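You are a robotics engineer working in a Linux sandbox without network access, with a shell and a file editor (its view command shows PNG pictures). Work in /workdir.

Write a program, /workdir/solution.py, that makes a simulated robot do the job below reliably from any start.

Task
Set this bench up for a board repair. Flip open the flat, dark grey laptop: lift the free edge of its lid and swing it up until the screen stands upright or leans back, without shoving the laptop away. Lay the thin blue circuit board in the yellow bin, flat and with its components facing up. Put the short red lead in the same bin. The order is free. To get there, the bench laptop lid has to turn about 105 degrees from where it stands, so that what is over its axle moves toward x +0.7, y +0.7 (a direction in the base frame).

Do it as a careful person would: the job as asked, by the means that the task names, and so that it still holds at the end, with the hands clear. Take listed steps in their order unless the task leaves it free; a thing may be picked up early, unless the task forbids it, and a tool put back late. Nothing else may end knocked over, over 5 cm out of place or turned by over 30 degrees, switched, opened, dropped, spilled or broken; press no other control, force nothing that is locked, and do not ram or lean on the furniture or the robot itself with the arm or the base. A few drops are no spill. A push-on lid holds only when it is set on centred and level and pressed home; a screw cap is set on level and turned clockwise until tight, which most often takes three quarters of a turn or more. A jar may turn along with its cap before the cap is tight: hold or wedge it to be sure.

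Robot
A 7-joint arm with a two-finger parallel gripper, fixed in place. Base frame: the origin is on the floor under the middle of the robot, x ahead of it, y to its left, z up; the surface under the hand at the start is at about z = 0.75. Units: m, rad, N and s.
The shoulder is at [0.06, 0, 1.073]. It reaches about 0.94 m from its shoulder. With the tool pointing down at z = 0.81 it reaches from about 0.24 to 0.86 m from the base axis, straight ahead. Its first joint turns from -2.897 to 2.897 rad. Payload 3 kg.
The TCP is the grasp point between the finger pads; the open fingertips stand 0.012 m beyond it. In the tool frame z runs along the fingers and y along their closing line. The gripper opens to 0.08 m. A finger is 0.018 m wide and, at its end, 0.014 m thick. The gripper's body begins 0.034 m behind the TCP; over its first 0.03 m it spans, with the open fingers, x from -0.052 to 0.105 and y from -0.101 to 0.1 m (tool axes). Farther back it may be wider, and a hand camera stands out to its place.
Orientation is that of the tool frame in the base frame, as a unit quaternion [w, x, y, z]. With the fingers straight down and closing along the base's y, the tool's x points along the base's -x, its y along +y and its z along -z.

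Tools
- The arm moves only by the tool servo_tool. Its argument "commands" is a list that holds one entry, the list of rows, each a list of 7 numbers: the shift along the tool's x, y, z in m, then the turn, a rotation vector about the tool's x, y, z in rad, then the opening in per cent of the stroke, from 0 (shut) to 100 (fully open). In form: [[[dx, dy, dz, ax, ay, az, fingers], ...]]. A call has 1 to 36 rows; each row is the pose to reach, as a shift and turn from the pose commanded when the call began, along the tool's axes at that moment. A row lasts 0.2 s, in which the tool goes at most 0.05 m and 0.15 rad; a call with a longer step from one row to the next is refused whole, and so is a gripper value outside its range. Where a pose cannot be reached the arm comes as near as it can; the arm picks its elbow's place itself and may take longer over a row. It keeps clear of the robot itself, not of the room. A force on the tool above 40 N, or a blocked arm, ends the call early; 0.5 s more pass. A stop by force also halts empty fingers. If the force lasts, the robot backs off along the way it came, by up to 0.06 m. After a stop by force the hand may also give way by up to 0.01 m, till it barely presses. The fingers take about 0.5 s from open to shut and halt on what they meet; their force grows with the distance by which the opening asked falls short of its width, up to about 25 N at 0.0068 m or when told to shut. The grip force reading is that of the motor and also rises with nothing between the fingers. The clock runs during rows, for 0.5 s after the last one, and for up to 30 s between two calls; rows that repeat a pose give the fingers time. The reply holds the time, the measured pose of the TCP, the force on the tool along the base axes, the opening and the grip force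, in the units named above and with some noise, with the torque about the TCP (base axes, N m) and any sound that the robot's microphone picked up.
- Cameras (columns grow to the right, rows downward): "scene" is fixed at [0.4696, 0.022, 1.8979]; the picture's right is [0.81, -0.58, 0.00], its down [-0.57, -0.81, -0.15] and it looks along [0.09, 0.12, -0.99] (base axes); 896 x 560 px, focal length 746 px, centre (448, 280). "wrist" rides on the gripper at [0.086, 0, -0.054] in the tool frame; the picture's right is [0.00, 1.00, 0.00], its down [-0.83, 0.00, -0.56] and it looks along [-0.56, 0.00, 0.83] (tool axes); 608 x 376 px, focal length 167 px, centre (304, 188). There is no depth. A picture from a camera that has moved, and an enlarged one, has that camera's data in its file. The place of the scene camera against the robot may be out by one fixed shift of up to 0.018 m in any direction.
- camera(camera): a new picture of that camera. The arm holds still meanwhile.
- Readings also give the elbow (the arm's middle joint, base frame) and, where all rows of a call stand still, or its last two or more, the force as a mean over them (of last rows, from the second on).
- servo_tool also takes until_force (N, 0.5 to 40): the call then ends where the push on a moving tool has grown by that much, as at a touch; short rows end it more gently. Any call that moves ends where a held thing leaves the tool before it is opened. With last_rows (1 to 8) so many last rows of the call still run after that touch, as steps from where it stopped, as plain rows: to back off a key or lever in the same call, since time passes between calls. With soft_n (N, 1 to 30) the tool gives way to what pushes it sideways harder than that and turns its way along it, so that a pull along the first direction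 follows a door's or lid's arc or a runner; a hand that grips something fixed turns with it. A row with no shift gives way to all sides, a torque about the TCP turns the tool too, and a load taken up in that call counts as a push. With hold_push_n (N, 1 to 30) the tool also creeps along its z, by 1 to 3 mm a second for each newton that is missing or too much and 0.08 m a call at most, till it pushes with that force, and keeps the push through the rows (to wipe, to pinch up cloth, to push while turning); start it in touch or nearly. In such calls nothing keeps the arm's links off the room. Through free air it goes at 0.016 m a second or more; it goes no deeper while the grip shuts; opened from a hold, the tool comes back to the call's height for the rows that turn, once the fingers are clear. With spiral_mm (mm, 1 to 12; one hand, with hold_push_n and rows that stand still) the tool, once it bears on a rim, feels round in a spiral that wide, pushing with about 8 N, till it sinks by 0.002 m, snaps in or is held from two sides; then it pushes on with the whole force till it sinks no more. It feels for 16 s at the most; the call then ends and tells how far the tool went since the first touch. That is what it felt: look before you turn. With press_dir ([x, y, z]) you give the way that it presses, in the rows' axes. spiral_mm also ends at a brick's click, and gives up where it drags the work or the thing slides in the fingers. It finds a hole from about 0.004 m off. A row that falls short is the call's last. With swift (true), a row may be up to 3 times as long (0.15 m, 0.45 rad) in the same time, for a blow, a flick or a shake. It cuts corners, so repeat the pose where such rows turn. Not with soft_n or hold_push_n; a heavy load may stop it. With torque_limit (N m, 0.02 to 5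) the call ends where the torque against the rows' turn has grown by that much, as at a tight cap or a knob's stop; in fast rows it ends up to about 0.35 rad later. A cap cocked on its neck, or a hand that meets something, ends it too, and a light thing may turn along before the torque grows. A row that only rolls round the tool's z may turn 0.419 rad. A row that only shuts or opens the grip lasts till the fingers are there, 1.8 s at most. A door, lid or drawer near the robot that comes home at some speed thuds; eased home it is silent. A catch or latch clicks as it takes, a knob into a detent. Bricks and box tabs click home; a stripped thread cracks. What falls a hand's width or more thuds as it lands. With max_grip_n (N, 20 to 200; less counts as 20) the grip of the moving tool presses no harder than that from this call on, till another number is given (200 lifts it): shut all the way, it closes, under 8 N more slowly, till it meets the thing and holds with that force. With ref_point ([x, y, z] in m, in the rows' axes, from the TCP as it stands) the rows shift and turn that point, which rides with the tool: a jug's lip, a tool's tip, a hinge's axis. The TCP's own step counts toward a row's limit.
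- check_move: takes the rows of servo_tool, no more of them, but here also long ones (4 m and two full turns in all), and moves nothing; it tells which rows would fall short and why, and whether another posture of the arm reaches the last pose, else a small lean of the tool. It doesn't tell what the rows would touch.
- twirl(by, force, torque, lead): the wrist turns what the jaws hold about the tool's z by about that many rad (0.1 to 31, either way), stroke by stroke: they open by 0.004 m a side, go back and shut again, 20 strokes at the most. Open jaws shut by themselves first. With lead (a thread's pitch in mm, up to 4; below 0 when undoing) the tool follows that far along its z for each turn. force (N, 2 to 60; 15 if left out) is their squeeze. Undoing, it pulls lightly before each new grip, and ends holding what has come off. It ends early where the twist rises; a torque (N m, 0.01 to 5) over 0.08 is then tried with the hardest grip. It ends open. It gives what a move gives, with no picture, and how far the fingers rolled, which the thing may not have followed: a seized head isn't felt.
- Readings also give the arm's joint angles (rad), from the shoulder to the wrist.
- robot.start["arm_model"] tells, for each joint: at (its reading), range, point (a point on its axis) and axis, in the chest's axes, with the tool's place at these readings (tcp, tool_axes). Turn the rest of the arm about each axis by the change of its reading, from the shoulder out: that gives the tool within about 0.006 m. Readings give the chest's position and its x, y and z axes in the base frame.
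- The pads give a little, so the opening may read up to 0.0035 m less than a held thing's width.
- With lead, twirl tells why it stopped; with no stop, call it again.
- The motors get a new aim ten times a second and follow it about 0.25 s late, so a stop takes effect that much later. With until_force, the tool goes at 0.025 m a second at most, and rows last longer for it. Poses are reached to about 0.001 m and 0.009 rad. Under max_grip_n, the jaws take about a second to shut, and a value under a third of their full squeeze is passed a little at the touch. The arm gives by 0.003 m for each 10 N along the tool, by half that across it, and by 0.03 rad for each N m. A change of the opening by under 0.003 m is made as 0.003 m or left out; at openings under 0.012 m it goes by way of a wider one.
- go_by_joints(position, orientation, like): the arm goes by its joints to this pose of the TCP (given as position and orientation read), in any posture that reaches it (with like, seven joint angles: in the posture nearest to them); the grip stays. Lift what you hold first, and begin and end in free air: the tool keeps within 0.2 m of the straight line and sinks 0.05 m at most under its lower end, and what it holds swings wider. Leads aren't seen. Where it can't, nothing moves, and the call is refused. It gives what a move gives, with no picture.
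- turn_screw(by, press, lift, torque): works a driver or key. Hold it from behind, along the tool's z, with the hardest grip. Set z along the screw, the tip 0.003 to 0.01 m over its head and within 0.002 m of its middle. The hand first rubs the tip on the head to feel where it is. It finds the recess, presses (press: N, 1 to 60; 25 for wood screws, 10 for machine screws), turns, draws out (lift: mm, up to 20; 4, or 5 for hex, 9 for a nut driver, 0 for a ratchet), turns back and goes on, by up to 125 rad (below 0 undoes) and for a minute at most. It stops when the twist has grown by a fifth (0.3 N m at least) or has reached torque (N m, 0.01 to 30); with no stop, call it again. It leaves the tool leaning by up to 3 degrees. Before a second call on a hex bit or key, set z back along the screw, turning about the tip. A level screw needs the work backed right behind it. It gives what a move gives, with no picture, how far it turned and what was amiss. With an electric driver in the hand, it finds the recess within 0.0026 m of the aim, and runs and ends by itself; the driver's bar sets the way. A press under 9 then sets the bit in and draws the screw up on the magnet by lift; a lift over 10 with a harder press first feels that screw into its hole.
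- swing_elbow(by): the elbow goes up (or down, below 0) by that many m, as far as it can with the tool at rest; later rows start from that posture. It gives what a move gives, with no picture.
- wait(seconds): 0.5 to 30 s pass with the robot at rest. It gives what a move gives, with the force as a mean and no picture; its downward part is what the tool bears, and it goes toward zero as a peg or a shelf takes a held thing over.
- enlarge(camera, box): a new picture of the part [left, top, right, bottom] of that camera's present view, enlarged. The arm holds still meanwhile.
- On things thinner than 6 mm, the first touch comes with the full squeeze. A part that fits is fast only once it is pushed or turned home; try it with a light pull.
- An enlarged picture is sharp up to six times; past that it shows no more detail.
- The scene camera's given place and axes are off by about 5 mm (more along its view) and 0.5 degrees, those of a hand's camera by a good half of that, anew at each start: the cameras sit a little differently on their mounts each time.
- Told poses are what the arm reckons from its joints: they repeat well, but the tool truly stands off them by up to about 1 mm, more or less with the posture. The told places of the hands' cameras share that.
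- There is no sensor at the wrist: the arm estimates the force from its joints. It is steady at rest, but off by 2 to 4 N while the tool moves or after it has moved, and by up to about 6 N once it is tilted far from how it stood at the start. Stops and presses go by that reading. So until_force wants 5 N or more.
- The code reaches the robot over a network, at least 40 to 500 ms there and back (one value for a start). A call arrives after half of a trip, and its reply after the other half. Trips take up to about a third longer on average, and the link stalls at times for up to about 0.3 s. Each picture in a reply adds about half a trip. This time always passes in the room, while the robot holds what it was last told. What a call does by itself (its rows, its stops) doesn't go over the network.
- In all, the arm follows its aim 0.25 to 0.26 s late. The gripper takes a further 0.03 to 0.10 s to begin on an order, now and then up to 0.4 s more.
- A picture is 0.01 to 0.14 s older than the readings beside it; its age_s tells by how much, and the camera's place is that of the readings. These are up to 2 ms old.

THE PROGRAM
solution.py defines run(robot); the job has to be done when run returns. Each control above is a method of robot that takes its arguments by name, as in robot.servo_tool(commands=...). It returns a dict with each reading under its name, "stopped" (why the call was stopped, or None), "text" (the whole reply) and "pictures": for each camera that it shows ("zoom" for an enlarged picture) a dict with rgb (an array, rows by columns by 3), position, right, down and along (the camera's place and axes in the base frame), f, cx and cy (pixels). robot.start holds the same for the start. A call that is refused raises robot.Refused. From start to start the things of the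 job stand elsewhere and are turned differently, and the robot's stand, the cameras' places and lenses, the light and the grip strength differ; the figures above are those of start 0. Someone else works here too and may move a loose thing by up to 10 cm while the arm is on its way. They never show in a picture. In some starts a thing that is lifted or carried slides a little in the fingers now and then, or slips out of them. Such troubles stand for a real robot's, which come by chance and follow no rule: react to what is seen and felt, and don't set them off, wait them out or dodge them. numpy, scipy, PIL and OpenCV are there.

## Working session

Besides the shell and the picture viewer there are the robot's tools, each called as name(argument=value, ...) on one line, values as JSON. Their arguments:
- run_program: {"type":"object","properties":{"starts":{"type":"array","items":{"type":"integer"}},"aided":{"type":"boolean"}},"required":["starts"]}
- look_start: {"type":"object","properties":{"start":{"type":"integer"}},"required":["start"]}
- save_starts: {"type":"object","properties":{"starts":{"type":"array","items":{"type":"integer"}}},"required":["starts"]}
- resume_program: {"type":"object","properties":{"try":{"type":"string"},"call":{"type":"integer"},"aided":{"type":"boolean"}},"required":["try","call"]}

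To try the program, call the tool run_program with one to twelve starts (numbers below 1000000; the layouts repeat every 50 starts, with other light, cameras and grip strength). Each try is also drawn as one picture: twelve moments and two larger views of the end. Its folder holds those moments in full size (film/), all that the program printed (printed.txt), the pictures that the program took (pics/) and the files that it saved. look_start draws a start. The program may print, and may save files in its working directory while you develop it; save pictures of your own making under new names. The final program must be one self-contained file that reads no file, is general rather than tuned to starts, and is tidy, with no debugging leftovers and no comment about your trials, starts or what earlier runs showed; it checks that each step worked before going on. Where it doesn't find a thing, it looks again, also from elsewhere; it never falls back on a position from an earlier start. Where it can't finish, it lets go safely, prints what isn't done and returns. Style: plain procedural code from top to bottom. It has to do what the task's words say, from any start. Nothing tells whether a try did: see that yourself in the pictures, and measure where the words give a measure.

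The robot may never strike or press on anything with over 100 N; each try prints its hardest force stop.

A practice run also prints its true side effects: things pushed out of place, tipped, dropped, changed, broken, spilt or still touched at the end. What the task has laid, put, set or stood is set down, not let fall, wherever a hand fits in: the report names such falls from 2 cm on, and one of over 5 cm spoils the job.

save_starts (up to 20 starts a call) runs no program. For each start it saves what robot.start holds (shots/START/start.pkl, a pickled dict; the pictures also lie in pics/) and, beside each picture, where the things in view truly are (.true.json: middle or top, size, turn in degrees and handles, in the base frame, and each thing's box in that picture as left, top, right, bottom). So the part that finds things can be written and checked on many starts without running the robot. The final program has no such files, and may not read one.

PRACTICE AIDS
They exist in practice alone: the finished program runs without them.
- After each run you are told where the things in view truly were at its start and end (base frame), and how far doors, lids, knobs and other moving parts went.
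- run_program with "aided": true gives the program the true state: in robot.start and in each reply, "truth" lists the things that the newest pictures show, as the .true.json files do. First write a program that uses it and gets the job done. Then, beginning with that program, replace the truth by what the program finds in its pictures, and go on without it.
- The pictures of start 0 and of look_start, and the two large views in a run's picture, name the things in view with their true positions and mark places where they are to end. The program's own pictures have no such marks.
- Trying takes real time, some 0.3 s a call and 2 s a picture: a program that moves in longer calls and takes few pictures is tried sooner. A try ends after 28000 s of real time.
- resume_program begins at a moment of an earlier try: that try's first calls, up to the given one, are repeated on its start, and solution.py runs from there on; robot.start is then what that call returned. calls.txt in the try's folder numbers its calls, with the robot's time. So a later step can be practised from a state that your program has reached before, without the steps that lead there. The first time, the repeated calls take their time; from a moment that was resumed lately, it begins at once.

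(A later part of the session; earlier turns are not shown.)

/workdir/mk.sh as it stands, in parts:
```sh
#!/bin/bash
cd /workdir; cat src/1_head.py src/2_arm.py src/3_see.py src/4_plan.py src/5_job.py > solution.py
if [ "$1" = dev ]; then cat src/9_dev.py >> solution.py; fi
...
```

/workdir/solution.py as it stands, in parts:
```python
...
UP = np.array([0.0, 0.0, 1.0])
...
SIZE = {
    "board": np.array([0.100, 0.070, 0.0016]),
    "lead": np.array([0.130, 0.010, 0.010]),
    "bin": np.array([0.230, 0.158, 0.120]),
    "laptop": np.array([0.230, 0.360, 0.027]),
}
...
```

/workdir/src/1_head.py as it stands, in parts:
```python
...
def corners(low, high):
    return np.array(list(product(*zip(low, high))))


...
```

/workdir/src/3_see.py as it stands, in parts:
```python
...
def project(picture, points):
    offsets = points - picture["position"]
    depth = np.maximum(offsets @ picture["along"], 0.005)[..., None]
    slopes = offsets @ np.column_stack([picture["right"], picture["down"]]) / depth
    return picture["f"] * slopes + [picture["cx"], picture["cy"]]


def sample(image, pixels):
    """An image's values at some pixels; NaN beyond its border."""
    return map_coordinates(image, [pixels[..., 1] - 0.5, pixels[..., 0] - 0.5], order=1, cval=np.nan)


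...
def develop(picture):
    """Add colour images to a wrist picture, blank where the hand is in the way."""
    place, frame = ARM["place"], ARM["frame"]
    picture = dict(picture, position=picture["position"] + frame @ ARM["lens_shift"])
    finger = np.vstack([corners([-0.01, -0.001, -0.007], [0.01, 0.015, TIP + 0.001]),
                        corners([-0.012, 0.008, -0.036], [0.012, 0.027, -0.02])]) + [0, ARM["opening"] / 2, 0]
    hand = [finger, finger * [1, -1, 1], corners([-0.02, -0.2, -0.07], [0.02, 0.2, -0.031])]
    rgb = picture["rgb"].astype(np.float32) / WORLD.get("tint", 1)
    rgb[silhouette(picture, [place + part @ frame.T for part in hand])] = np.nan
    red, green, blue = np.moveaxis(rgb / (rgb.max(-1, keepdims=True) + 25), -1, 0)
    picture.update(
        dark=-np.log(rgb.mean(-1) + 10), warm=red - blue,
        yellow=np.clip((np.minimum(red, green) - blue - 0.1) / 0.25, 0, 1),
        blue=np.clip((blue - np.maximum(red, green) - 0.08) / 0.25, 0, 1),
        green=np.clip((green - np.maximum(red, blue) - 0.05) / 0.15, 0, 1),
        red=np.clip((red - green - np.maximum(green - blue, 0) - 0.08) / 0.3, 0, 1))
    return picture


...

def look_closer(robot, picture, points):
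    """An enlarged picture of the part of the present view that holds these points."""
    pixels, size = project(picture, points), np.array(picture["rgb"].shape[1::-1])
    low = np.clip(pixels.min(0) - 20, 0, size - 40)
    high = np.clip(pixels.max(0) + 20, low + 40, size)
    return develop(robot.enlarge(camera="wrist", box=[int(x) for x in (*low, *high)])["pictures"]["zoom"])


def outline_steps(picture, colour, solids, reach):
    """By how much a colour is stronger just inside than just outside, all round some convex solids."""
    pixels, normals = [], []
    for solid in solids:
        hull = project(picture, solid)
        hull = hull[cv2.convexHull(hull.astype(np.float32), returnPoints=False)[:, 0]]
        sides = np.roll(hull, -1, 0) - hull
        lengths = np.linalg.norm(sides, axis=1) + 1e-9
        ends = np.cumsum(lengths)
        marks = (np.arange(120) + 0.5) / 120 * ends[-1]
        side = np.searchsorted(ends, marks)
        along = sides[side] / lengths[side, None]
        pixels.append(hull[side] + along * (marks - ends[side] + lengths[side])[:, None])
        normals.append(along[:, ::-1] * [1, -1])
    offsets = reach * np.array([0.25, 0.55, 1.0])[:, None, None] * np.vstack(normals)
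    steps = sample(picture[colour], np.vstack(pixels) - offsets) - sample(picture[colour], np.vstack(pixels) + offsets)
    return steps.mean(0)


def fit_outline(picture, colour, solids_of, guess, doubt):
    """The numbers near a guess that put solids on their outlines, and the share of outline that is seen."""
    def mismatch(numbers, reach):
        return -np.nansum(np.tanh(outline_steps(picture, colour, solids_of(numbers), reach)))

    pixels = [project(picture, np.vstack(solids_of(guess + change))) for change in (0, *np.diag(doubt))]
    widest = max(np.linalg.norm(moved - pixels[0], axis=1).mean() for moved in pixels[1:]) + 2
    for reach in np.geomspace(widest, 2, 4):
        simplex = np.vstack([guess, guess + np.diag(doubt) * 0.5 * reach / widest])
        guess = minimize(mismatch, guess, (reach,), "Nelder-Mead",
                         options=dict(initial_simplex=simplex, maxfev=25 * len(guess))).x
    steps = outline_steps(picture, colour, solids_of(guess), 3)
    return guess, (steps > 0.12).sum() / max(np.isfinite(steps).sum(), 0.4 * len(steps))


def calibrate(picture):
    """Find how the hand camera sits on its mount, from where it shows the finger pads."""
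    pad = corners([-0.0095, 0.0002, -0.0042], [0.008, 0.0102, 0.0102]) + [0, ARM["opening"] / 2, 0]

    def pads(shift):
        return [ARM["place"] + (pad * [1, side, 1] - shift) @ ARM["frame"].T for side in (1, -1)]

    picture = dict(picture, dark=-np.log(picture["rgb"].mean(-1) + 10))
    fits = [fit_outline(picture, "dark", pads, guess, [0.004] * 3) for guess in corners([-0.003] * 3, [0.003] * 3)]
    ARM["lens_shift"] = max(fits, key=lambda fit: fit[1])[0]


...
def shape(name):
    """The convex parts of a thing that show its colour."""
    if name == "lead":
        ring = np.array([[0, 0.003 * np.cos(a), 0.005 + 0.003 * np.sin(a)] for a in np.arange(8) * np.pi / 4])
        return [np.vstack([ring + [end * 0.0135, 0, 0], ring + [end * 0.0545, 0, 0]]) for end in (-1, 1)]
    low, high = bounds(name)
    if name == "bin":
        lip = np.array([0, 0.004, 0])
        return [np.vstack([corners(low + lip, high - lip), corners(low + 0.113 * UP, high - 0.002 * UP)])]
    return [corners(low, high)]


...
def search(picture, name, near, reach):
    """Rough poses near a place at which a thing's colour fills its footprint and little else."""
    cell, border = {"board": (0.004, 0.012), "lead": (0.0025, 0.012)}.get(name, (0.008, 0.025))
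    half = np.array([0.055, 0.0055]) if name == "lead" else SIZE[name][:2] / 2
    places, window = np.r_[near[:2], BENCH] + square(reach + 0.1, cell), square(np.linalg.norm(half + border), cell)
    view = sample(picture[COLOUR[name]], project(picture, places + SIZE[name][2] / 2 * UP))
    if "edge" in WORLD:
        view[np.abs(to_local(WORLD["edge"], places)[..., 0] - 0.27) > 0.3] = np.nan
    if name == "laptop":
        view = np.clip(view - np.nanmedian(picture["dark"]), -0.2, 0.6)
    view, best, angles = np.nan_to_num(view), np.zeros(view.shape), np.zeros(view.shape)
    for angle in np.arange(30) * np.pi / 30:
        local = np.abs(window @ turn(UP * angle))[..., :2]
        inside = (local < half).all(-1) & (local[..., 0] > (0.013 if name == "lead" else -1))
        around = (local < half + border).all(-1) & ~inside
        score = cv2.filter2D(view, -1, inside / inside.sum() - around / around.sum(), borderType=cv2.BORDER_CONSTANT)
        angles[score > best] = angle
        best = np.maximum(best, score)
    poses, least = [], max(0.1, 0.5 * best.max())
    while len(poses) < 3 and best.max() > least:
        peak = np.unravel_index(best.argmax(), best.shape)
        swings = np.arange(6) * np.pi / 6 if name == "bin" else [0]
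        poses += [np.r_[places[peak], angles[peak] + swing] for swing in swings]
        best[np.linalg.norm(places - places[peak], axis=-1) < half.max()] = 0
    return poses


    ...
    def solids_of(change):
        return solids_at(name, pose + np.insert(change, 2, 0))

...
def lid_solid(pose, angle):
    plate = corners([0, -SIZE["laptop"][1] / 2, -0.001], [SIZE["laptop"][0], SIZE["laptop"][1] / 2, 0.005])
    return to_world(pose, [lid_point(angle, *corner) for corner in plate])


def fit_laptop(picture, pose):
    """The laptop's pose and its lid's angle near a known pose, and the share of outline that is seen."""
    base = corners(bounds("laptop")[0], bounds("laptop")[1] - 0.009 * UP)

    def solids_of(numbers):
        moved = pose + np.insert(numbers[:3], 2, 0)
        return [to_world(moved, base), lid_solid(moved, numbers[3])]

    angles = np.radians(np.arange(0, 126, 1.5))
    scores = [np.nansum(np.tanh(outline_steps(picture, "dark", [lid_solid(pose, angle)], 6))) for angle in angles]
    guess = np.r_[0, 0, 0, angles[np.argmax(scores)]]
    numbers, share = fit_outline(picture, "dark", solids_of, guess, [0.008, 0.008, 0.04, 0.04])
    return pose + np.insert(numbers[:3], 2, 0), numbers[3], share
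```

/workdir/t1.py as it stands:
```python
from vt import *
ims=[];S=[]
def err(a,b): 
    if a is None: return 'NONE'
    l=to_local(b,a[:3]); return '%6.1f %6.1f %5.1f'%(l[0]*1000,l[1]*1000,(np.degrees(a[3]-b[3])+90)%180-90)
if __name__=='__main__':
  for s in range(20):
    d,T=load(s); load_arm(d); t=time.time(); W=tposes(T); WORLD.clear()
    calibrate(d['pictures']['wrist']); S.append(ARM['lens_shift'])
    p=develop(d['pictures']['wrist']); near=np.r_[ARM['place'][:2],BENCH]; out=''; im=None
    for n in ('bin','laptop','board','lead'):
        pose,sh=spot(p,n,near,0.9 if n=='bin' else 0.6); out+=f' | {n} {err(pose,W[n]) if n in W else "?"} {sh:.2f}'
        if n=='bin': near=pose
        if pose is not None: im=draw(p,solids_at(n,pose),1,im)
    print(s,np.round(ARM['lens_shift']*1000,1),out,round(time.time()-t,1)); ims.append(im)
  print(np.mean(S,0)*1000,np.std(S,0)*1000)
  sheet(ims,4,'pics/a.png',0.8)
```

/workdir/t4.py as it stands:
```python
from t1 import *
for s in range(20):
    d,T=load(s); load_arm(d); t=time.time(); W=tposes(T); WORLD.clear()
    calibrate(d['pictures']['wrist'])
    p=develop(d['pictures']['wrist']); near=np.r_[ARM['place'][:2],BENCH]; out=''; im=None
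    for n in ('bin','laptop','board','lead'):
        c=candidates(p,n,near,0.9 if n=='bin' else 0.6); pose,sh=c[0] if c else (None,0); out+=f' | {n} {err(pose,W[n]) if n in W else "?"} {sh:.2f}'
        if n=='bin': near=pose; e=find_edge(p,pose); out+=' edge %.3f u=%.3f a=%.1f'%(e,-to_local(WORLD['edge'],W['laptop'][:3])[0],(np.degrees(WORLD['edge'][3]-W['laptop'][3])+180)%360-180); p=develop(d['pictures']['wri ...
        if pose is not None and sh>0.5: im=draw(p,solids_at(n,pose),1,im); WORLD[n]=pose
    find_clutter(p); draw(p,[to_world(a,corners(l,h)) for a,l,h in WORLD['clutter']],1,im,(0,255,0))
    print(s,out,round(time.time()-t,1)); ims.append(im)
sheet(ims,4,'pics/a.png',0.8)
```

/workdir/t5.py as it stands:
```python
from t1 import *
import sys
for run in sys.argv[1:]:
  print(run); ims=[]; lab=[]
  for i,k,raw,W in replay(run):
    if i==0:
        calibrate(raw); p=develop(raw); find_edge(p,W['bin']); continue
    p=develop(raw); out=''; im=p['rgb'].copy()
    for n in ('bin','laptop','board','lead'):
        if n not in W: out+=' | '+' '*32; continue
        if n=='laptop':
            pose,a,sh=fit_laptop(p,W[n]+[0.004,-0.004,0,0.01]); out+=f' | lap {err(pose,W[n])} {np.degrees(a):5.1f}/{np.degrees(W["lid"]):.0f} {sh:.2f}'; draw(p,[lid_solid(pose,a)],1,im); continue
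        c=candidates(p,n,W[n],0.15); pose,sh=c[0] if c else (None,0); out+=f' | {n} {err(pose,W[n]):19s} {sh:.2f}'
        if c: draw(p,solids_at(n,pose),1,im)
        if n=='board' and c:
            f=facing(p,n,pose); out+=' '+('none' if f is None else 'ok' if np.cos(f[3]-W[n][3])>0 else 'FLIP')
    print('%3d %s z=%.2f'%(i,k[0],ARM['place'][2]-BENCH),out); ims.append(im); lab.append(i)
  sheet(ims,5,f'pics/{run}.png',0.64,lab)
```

View /workdir/pics/a.png

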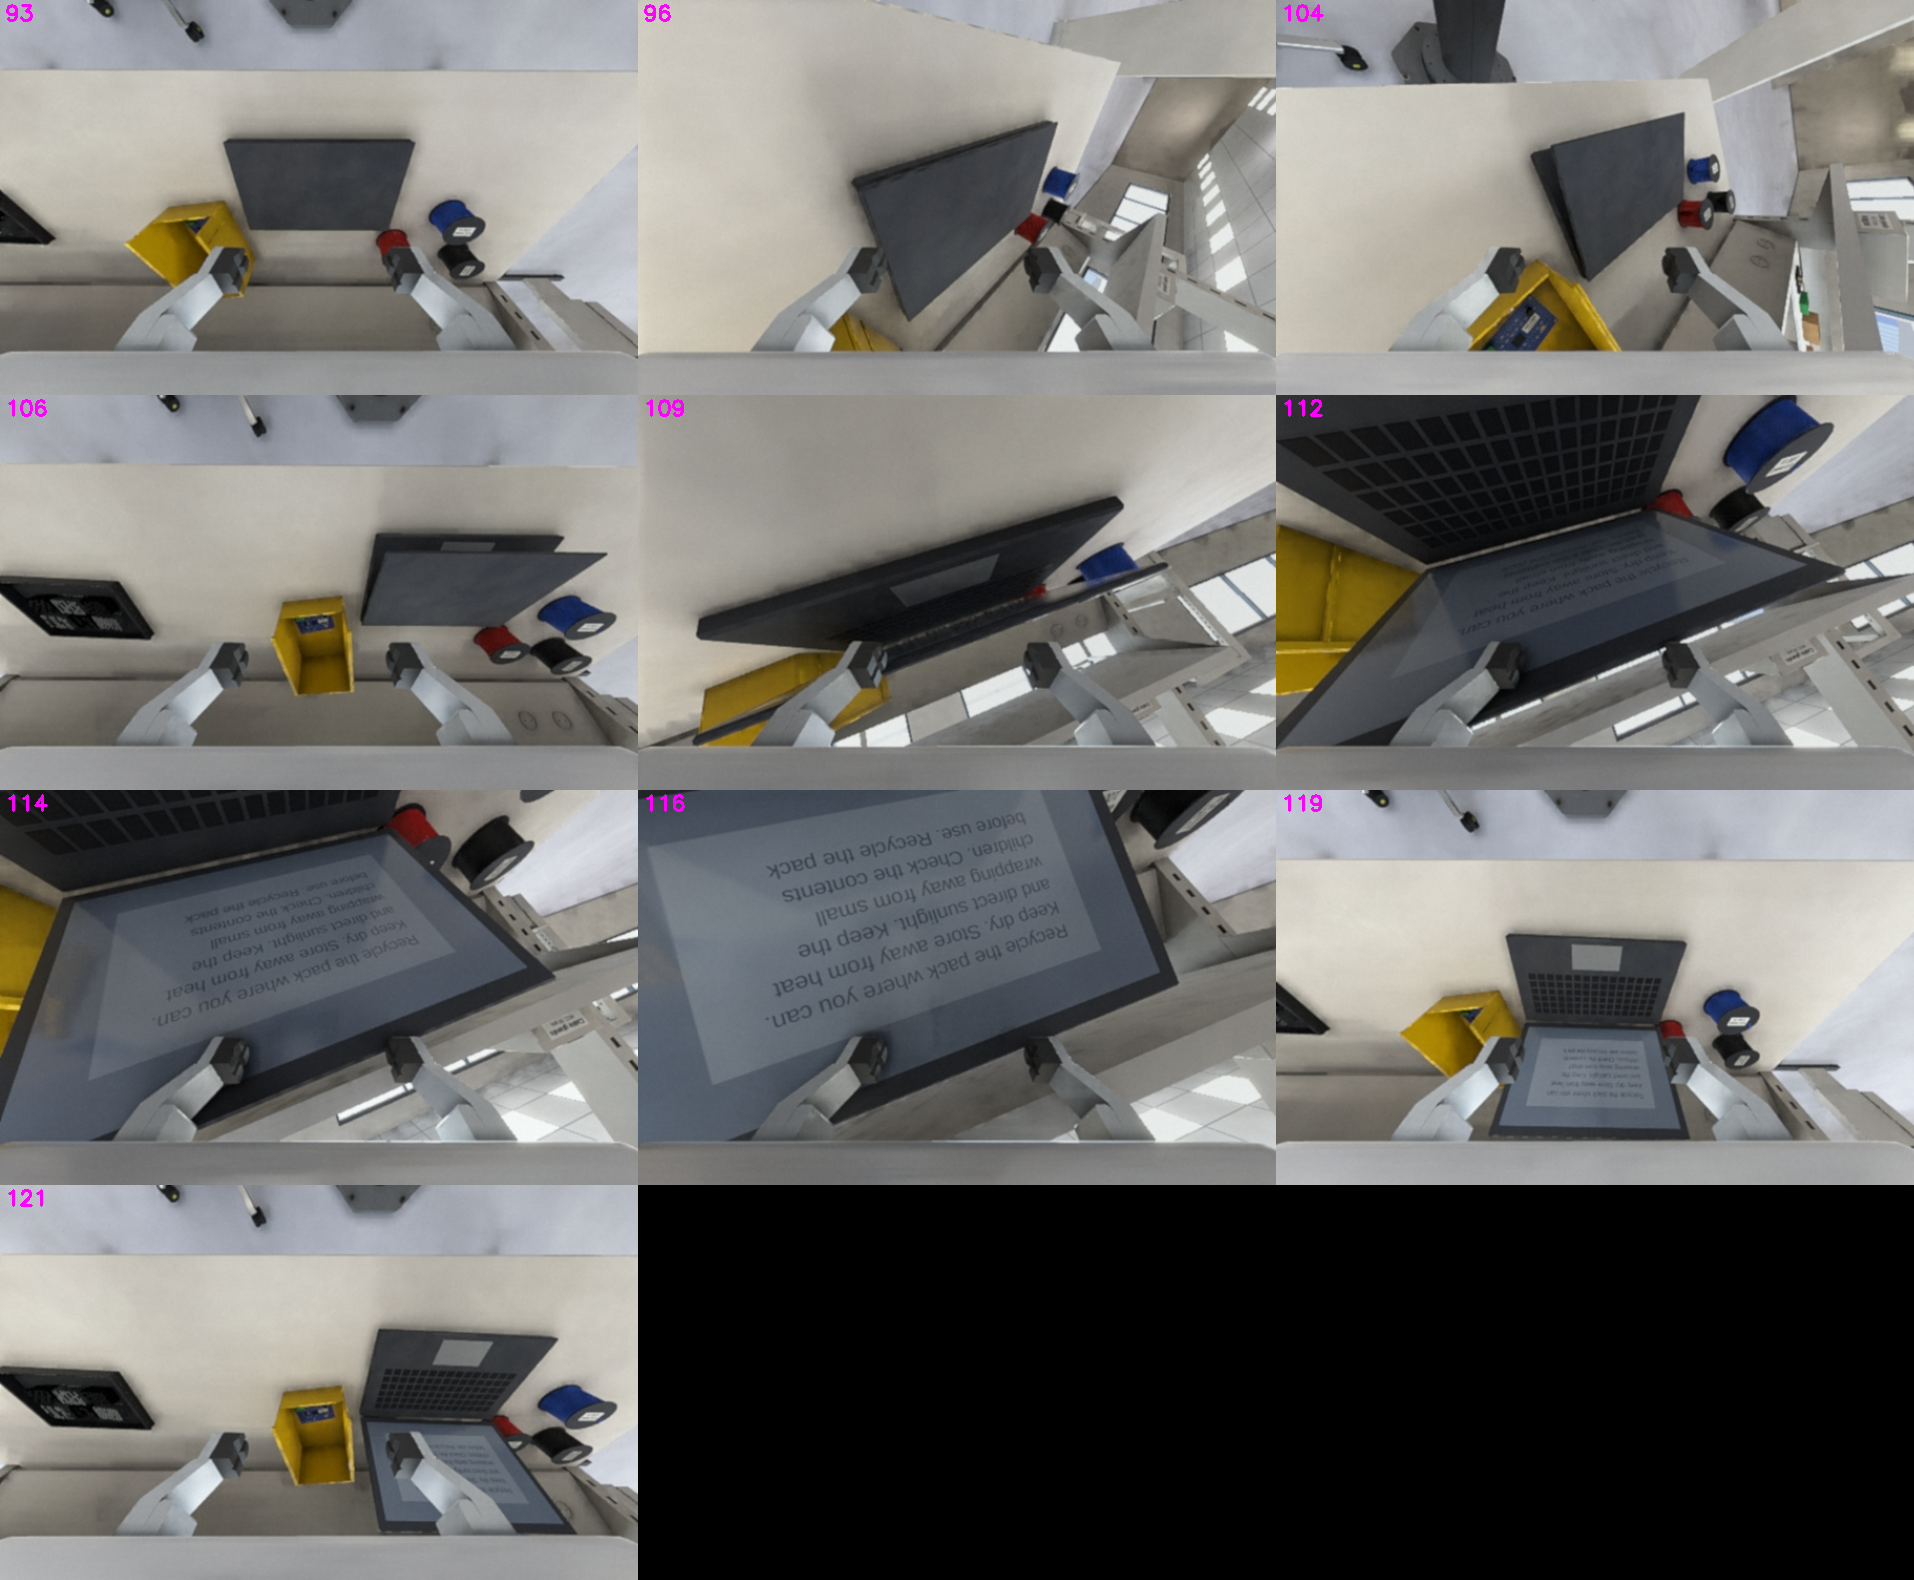

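```bash
cd /workdir && python3 - <<'EOF'
s=open('src/3_see.py').read()
a=s.index('def look_closer'); b=s.index('def calibrate')
s=s[:a]+'''def outline_steps(picture, colour, solids, reach):
    """By how much a colour is stronger just inside than just outside, all round some convex solids."""
    pixels, normals, borders = [], [], []
    for solid in solids:
        hull = project(picture, solid)
        hull = hull[cv2.convexHull(hull.astype(np.float32), returnPoints=False)[:, 0]]
        sides = np.roll(hull, -1, 0) - hull
        lengths = np.linalg.norm(sides, axis=1) + 1e-9
        outward, ends = sides[:, ::-1] * [1, -1] / lengths[:, None], np.cumsum(lengths)
        marks = (np.arange(120) + 0.5) / 120 * ends[-1]
        side = np.searchsorted(ends, marks)
        pixels.append(hull[side] + sides[side] * (1 - (ends[side] - marks) / lengths[side])[:, None])
        normals.append(outward[side])
        borders.append((outward, (hull * outward).sum(1)))
    pixels, offsets = np.vstack(pixels), reach * np.array([0.25, 0.55, 1.0])[:, None, None] * np.vstack(normals)
    steps = (sample(picture[colour], pixels - offsets) - sample(picture[colour], pixels + offsets)).mean(0)
    for outward, levels in borders:
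        steps[((pixels + offsets[-1]) @ outward.T < levels).all(1)] = np.nan
    seen = steps[np.isfinite(steps)]
    return np.pad(seen, (0, max(0, int(0.4 * len(steps)) - len(seen))))


def fit_outline(picture, colour, solids_of, guess, doubt):
    """The numbers near a guess that put solids on their outline, and the share of it that matches."""
    def mismatch(numbers, reach):
        return -np.tanh(outline_steps(picture, colour, solids_of(numbers), reach)).mean()

    pixels = [project(picture, np.vstack(solids_of(guess + change))) for change in (0, *np.diag(doubt))]
    widest = max(np.median(np.linalg.norm(moved - pixels[0], axis=1)) for moved in pixels[1:]) + 2
    for reach in np.geomspace(widest, 2, 4):
        simplex = np.vstack([guess, guess + np.diag(doubt) * 0.5 * reach / widest])
        guess = minimize(mismatch, guess, (reach,), "Nelder-Mead",
                         options=dict(initial_simplex=simplex, maxfev=25 * len(guess))).x
    return guess, np.mean(outline_steps(picture, colour, solids_of(guess), 3) > 0.12)


'''+s[b:]
s=s.replace('''corners([-0.012, 0.008, -0.036], [0.012, 0.027, -0.02])])''','''corners([-0.012, 0.011, -0.036], [0.012, 0.026, -0.025])])''')
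s=s.replace('corners([-0.02, -0.2, -0.07], [0.02, 0.2, -0.031])','corners([-0.018, -0.2, -0.07], [0.018, 0.2, -0.035])')
s=s.replace('places + SIZE[name][2] / 2 * UP','places + (0.005 if name == "lead" else SIZE[name][2]) * UP')
s=s.replace('0.003 * np.cos(a), 0.005 + 0.003 * np.sin(a)','0.0034 * np.cos(a), 0.005 + 0.0034 * np.sin(a)')
s=s.replace('''    scores = [np.nansum(np.tanh(outline_steps(picture, "dark", [lid_solid(pose, angle)], 6))) for angle in angles]
''','''    scores = [(np.clip(outline_steps(picture, "dark", solids_of(np.r_[0, 0, 0, angle]), 5), 0, 0.3) - 0.17).sum()
              for angle in angles]
''')
s=s.replace('solids_of(np.r_[0, 0, 0, angle])','solids_of(np.r_[0.0, 0, 0, angle])')
open('src/3_see.py','w').write(s)
EOF
sed -i "s/    p=develop(raw); out=''; im/    if k=='zoom' or ARM['place'][2]<0.86: continue\n    p=develop(raw); out=''; im/" t5.py; python3 t4.py | cut -c1-110;  python3 t5.py 008_start6 008_start2 008_start7
```

```text
0  | bin    0.6    0.2  -0.2 1.00 edge 0.057 u=-0.172 a=-0.0 | laptop   -0.4    0.5  -0.1 1.00 | board   -0.4 
1  | bin    4.0   -4.6  -0.4 1.00 edge 0.060 u=-0.168 a=0.1 | laptop    1.7   -1.9   0.1 1.00 | board    3.4  
2  | bin   -0.5    0.1   0.8 1.00 edge 0.072 u=-0.228 a=-0.2 | laptop   -2.0   -2.6  -0.2 0.97 | board  171.1 
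3  | bin    4.5   -2.7  -0.1 1.00 edge 0.053 u=-0.214 a=0.4 | laptop    1.0   -4.9   0.1 0.99 | board   -3.2  
4  | bin   -0.2   -2.5   0.1 1.00 edge 0.070 u=-0.172 a=0.1 | laptop   -1.7   -1.5  -0.0 1.00 | board   -1.8  
5  | bin   -0.3   -0.6  -0.1 1.00 edge 0.045 u=-0.177 a=0.2 | laptop   -2.6    0.6   0.4 0.94 | board    1.4  
6  | bin    0.7   -2.6  -0.0 1.00 edge 0.073 u=-0.171 a=-0.2 | laptop   -1.2   -0.7  -0.1 1.00 | board    0.9 
7  | bin   -0.4    0.0   0.5 1.00 edge 0.053 u=-0.126 a=0.4 | laptop   -3.0   -7.6   0.8 1.00 | board    2.2  
8  | bin   -2.6   -2.1   0.0 1.00 edge 0.070 u=-0.177 a=-0.2 | laptop   -2.5    0.3  -0.3 1.00 | board    2.0 
9  | bin   -0.9    3.0  -0.1 1.00 edge 0.056 u=-0.172 a=-0.3 | laptop   -1.3    2.9  -0.2 1.00 | board    4.1 
10  | bin    1.9   -1.8  -0.4 1.00 edge 0.072 u=-0.136 a=-0.2 | laptop   -0.1    0.6   0.0 1.00 | board   -3.0
11  | bin    1.1   -4.2  -0.2 1.00 edge 0.057 u=-0.175 a=0.1 | laptop   -1.0   -2.8  -0.0 1.00 | board   -3.6 
12  | bin   -1.8    1.2   0.2 1.00 edge 0.056 u=-0.173 a=-0.1 | laptop   -5.0   -1.6   0.3 1.00 | board   -0.9
13  | bin    4.4   -5.3   0.1 1.00 edge 0.059 u=-0.170 a=-0.1 | laptop    1.5   -2.1  -0.1 1.00 | board   -3.8
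14  | bin    6.7   -1.5  -0.0 1.00 edge 0.071 u=-0.168 a=0.4 | laptop    1.2   -0.2   0.4 1.00 | board   -0.9 
15  | bin    2.9    1.2   0.9 1.00 edge 0.055 u=-0.184 a=0.5 | laptop    0.6    0.6   0.1 1.00 | board    0.8 
16  | bin    2.3    0.9   0.1 1.00 edge 0.061 u=-0.169 a=-0.0 | laptop    0.0    2.1   0.1 1.00 | board    0.4
17  | bin    2.9    2.4   0.5 1.00 edge 0.046 u=-0.172 a=-0.2 | laptop    0.6    2.5   0.5 0.99 | board   -1.3
18  | bin   -2.5    2.6  -0.0 1.00 edge 0.048 u=-0.126 a=0.5 | laptop   -4.7   -1.3   0.1 1.00 | board   -2.4 
19  | bin    2.7    4.2   0.6 1.00 edge 0.066 u=-0.180 a=0.4 | laptop   -1.2    3.1   0.3 1.00 | board -589.0 
008_start6
  2 w z=0.30  | bin    1.8   -0.5   0.3 1.00 | lap   -0.2    1.0  -0.1  -1.1/-0 0.88 | board   -0.4    1.0   0.4 0.81 ok | lead   -2.1   -1.4   0.2 0.95
  5 w z=0.25  | bin    1.8    0.5  -0.0 1.00 | lap    0.3   -0.2   0.1  -0.3/-0 0.95 | board   -0.8    0.8   0.2 0.78 ok | lead   -1.3   -2.1   0.1 0.93
 23 w z=0.25  | bin    2.0    1.5   1.3 1.00 | lap   -0.8    1.7  -0.1  -1.1/-0 1.00 | board   -0.2    0.8  -0.3 0.81 ok | lead   -1.5   -1.8  -0.1 0.93
 36 w z=0.12  | bin  -69.8    0.3  -2.2 0.42 | lap   -9.5   -7.0   2.3  -2.1/-0 0.23 | board  -72.3  -40.0   0.7 0.59 none | lead    1.5   -0.5  -0.9 1.00
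 47 w z=0.20  | bin    2.1   -0.0   0.1 1.00 | lap   -1.1    2.1  -0.2  -1.5/-0 0.69 | board    0.4    5.1   0.8 0.74 ok | lead   -1.6   -1.4  -0.1 0.89
 50 w z=0.25  | bin    2.6    0.7  -0.2 1.00 | lap   -0.1    3.8   0.7  -5.4/-0 0.90 | board    1.1   10.4  -4.1 0.64 ok | lead    0.9   -1.3  -0.1 0.95
 69 w z=0.25  | bin    2.2    0.2  -0.1 1.00 | lap   -0.1    3.3   0.3  -4.3/-0 0.94 | board    1.5    9.5  -3.3 0.72 ok | lead   -0.2   -0.3  -0.2 0.93
 81 w z=0.13  | bin  -38.4   41.1 -90.0 0.73 | lap   -1.0   -9.2   1.4   3.7/-0 0.01 | board   -2.6    5.5   0.3 0.53 ok | lead   56.6   -2.8  -1.6 0.78
 83 w z=0.11  | bin    4.6    1.9   1.0 0.76 | lap   -2.3    5.4  -0.3   9.5/-0 0.15 | board   -8.8   -3.4 -43.5 0.07 none | lead  184.5   -4.6  -5.6 0.90
 88 w z=0.11  | bin    3.7    2.1   0.9 0.81 | lap   -1.7    6.4   1.0   3.2/-0 0.10 | board    6.1  -10.9 -44.4 0.12 none | lead    4.4   -1.4   0.1 0.51
 92 w z=0.20  | bin    1.8    0.5   0.6 1.00 | lap   -1.2    2.0  -0.1  -6.6/-0 0.81 | board    0.3    3.8  -0.1 0.74 ok | lead   -0.0   -2.4  -0.2 0.91
 95 w z=0.30  | bin    2.6   -3.9   0.3 1.00 | lap   -1.1   -0.1   0.0  -0.0/-0 1.00 | board NONE                0.00 | lead  -10.8   -3.5  -0.3 0.45
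 98 w z=0.12  | bin NONE                0.00 | lap    1.3    2.1  -0.1  -0.6/-0 0.93 | board NONE                0.00 | lead NONE                0.00
106 w z=0.20  | bin -160.1  130.9  62.9 0.06 | lap   -1.7    0.8   0.3   8.9/10 0.98 | board  -12.5   26.6  89.2 0.65 FLIP | lead   -0.3   -3.5   0.3 1.00
108 w z=0.30  | bin    2.3   -0.5   0.2 1.00 | lap    1.2    0.7   0.0   8.7/10 0.99 | board   -0.3    5.7  -7.2 0.79 ok | lead   -1.8   -4.0   0.0 0.93
008_start2
  2 w z=0.30  | bin   -0.2   -0.4  -0.0 1.00 | lap   -0.4    0.4  -0.6  -1.3/-0 0.91 | board   -2.3   -0.8  -1.1 0.78 ok | lead    2.6   -2.4   0.6 0.90
  5 w z=0.25  | bin   -1.2   -1.6  -0.8 1.00 | lap    0.5    2.6  -0.3  -2.0/-0 0.91 | board   -2.1   -0.3  -1.2 0.76 ok | lead    1.4   -3.1  -0.5 0.90
 18 w z=0.15  | bin -255.9  -92.6  83.0 0.00 | lap    3.8    1.6  -0.7  -5.9/-0 0.82 | board   -0.2   -0.2  -0.1 0.78 ok | lead   70.0    0.1   3.2 1.00
 21 w z=0.25  | bin    1.1    0.7   0.4 0.97 | lap   -6.4    4.1  -0.0   2.1/-0 0.67 | board   -0.8    0.1  -0.2 0.77 ok | lead    1.4   -1.4   0.4 0.91
 33 w z=0.13  | bin  -37.4   38.7  89.4 0.54 | lap   -2.9    4.0  -0.5  -4.1/-0 0.23 | board  140.4  -43.4   2.7 0.67 none | lead NONE                0.00
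 44 w z=0.20  | bin   -0.0   -0.2   0.3 0.95 | lap   -1.6    2.4  -0.4  -7.3/-0 0.79 | board    0.3    3.3  -1.8 0.56 ok | lead    2.7   -1.3   0.3 0.87
 47 w z=0.25  | bin    1.3    0.4   0.4 1.00 | lap   -3.2    4.1   1.5  -5.5/-0 0.82 | board NONE                0.00 | lead    1.0   -1.8  -0.1 0.92
 66 w z=0.25  | bin  -38.5  -38.9  89.9 0.53 | lap   -1.3    3.2  -0.6  -2.9/-0 0.89 | board NONE                0.00 | lead    0.3   -1.3   0.1 0.95
 79 w z=0.13  | bin  -74.7    0.5   1.9 0.55 | lap   -3.3   -0.5   1.1   1.5/-0 0.14 | board   -1.4   -3.3  -0.4 0.54 ok | lead  223.4    3.0   0.3 0.57
 81 w z=0.11  | bin   -0.6   -0.7  -0.4 0.73 | lap    2.9   -5.9   0.5   0.9/-0 0.09 | board  -16.6   19.6  82.1 0.56 ok | lead  196.2   -1.8  -4.4 0.93
 86 w z=0.11  | bin   -0.7   -0.7  -0.4 0.73 | lap    0.2   -1.7   2.1   1.2/-0 0.09 | board  -16.1   20.4  81.8 0.51 ok | lead    8.8   -1.2   0.2 0.39
 90 w z=0.20  | bin    0.0   -0.3   0.3 0.96 | lap   -1.0    2.3  -0.7  -7.9/-0 0.79 | board   -1.2    3.4  -2.1 0.57 ok | lead    0.6   -0.3   0.4 0.90
 93 w z=0.30  | bin    0.2   -2.2   0.5 1.00 | lap   -0.5   -0.4  -0.1  -0.2/-0 0.81 | board NONE                0.00 | lead NONE                0.00
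 96 w z=0.12  | bin NONE                0.00 | lap    0.8    1.3  -0.1  -0.9/-0 0.89 | board NONE                0.00 | lead NONE                0.00
104 w z=0.20  | bin  -80.4    0.7   0.9 0.17 | lap   -1.0    2.4  -0.2  13.3/14 0.96 | board   13.5   16.9  86.9 0.73 ok | lead NONE                0.00
106 w z=0.30  | bin   -0.1   -0.4   0.2 1.00 | lap    0.6    0.5  -0.7  13.3/14 0.93 | board   -3.7    6.9  -2.8 0.46 none | lead NONE                0.00
112 w z=0.21  | bin   33.6   32.6  26.1 0.18 | lap    1.6    3.2  -0.9  56.6/57 0.60 | board NONE                0.00 | lead NONE                0.00
114 w z=0.24  | bin NONE                0.00 | lap   -0.5    0.5  -0.3  81.8/82 0.51 | board  178.8 -111.7 -19.0 0.23 none | lead NONE                0.00
116 w z=0.24  | bin NONE                0.00 | lap    6.0   20.5  -1.8 102.1/102 0.35 | board  164.8  -94.7   6.8 0.00 none | lead NONE                0.00
119 w z=0.30  | bin    0.3   -1.8   0.6 1.00 | lap    0.1   -0.4  -0.1 103.3/102 0.95 | board  180.8 -127.4 -13.0 0.35 none | lead NONE                0.00
121 w z=0.30  | bin   -0.1    0.5   0.4 1.00 | lap    0.7    0.1  -0.3 102.7/102 0.93 | board    2.5    6.1  -1.5 0.45 ok | lead NONE                0.00
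008_start7
  2 w z=0.30  | bin    2.3   -0.9  -0.0 1.00 | lap    0.3   -0.6   0.0  -1.5/-0 0.94 | board    0.7    1.9  -0.3 0.81 ok | lead    6.3   -1.1   0.0 0.95
  5 w z=0.25  | bin    1.4    0.0   0.2 1.00 | lap   -0.7    0.5   0.5   0.4/-0 0.88 | board    0.5    1.1  -0.1 0.81 ok | lead    3.7   -0.5   0.2 0.93
 17 w z=0.12  | bin  -69.4    1.6  -1.9 0.42 | lap  -13.0  -22.9   4.3  -2.6/-0 0.38 | board  -73.0  -38.6   0.8 0.64 none | lead NONE                0.00
 28 w z=0.20  | bin    1.5   -0.1   0.3 1.00 | lap   -1.2   -0.0  -0.6  -7.2/-0 0.80 | board    0.9    3.6  -0.1 0.72 ok | lead    4.5   -1.3   0.1 0.87
 31 w z=0.25  | bin   -0.5   -1.8   0.2 1.00 | lap   -2.3   -1.0   0.6  -0.7/-0 0.34 | board NONE                0.00 | lead    2.0   -1.3   0.5 0.92
 45 w z=0.13  | bin  -56.4    0.8  -1.1 0.52 | lap    7.2   15.8  -2.2   5.3/-0 0.02 | board   -3.0    6.0   0.4 0.54 ok | lead  134.7  -12.4   8.5 0.67
 47 w z=0.11  | bin  -23.4    6.2  -3.5 0.54 | lap   -4.1    5.6   1.5  -0.5/-0 0.21 | board  -23.9   17.1 -89.4 0.37 FLIP | lead   45.6   -2.5   0.0 0.58
 52 w z=0.11  | bin  -26.9    6.7  -4.1 0.50 | lap    2.3    3.0  -0.4   3.1/-0 0.12 | board  -23.5  -14.1 -90.0 0.45 none | lead    7.7   -1.1   0.7 0.56
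 56 w z=0.20  | bin    2.1   -0.4   0.3 1.00 | lap   -0.7    0.4  -0.3  -7.3/-0 0.81 | board    1.0    4.2   0.3 0.76 ok | lead   -1.3   -2.5   0.4 0.91
 59 w z=0.30  | bin    2.8   -5.9   0.1 1.00 | lap    0.7   -1.9  -0.0  -0.4/-0 1.00 | board NONE                0.00 | lead NONE                0.00
 62 w z=0.12  | bin NONE                0.00 | lap    0.9    1.0  -0.1  -1.1/-0 0.90 | board NONE                0.00 | lead NONE                0.00
 70 w z=0.20  | bin -113.8  160.4 -87.1 0.10 | lap   -2.0   -0.2   0.7  11.6/13 1.00 | board  -12.3  -23.1 -89.8 0.50 ok | lead   -1.7   -2.6   0.3 0.99
 72 w z=0.30  | bin    2.1    0.0   0.2 1.00 | lap   -1.2    0.5   0.2  10.4/13 0.99 | board    2.3    5.8  -2.0 0.77 ok | lead   -1.9   -2.5  -0.2 0.93
```

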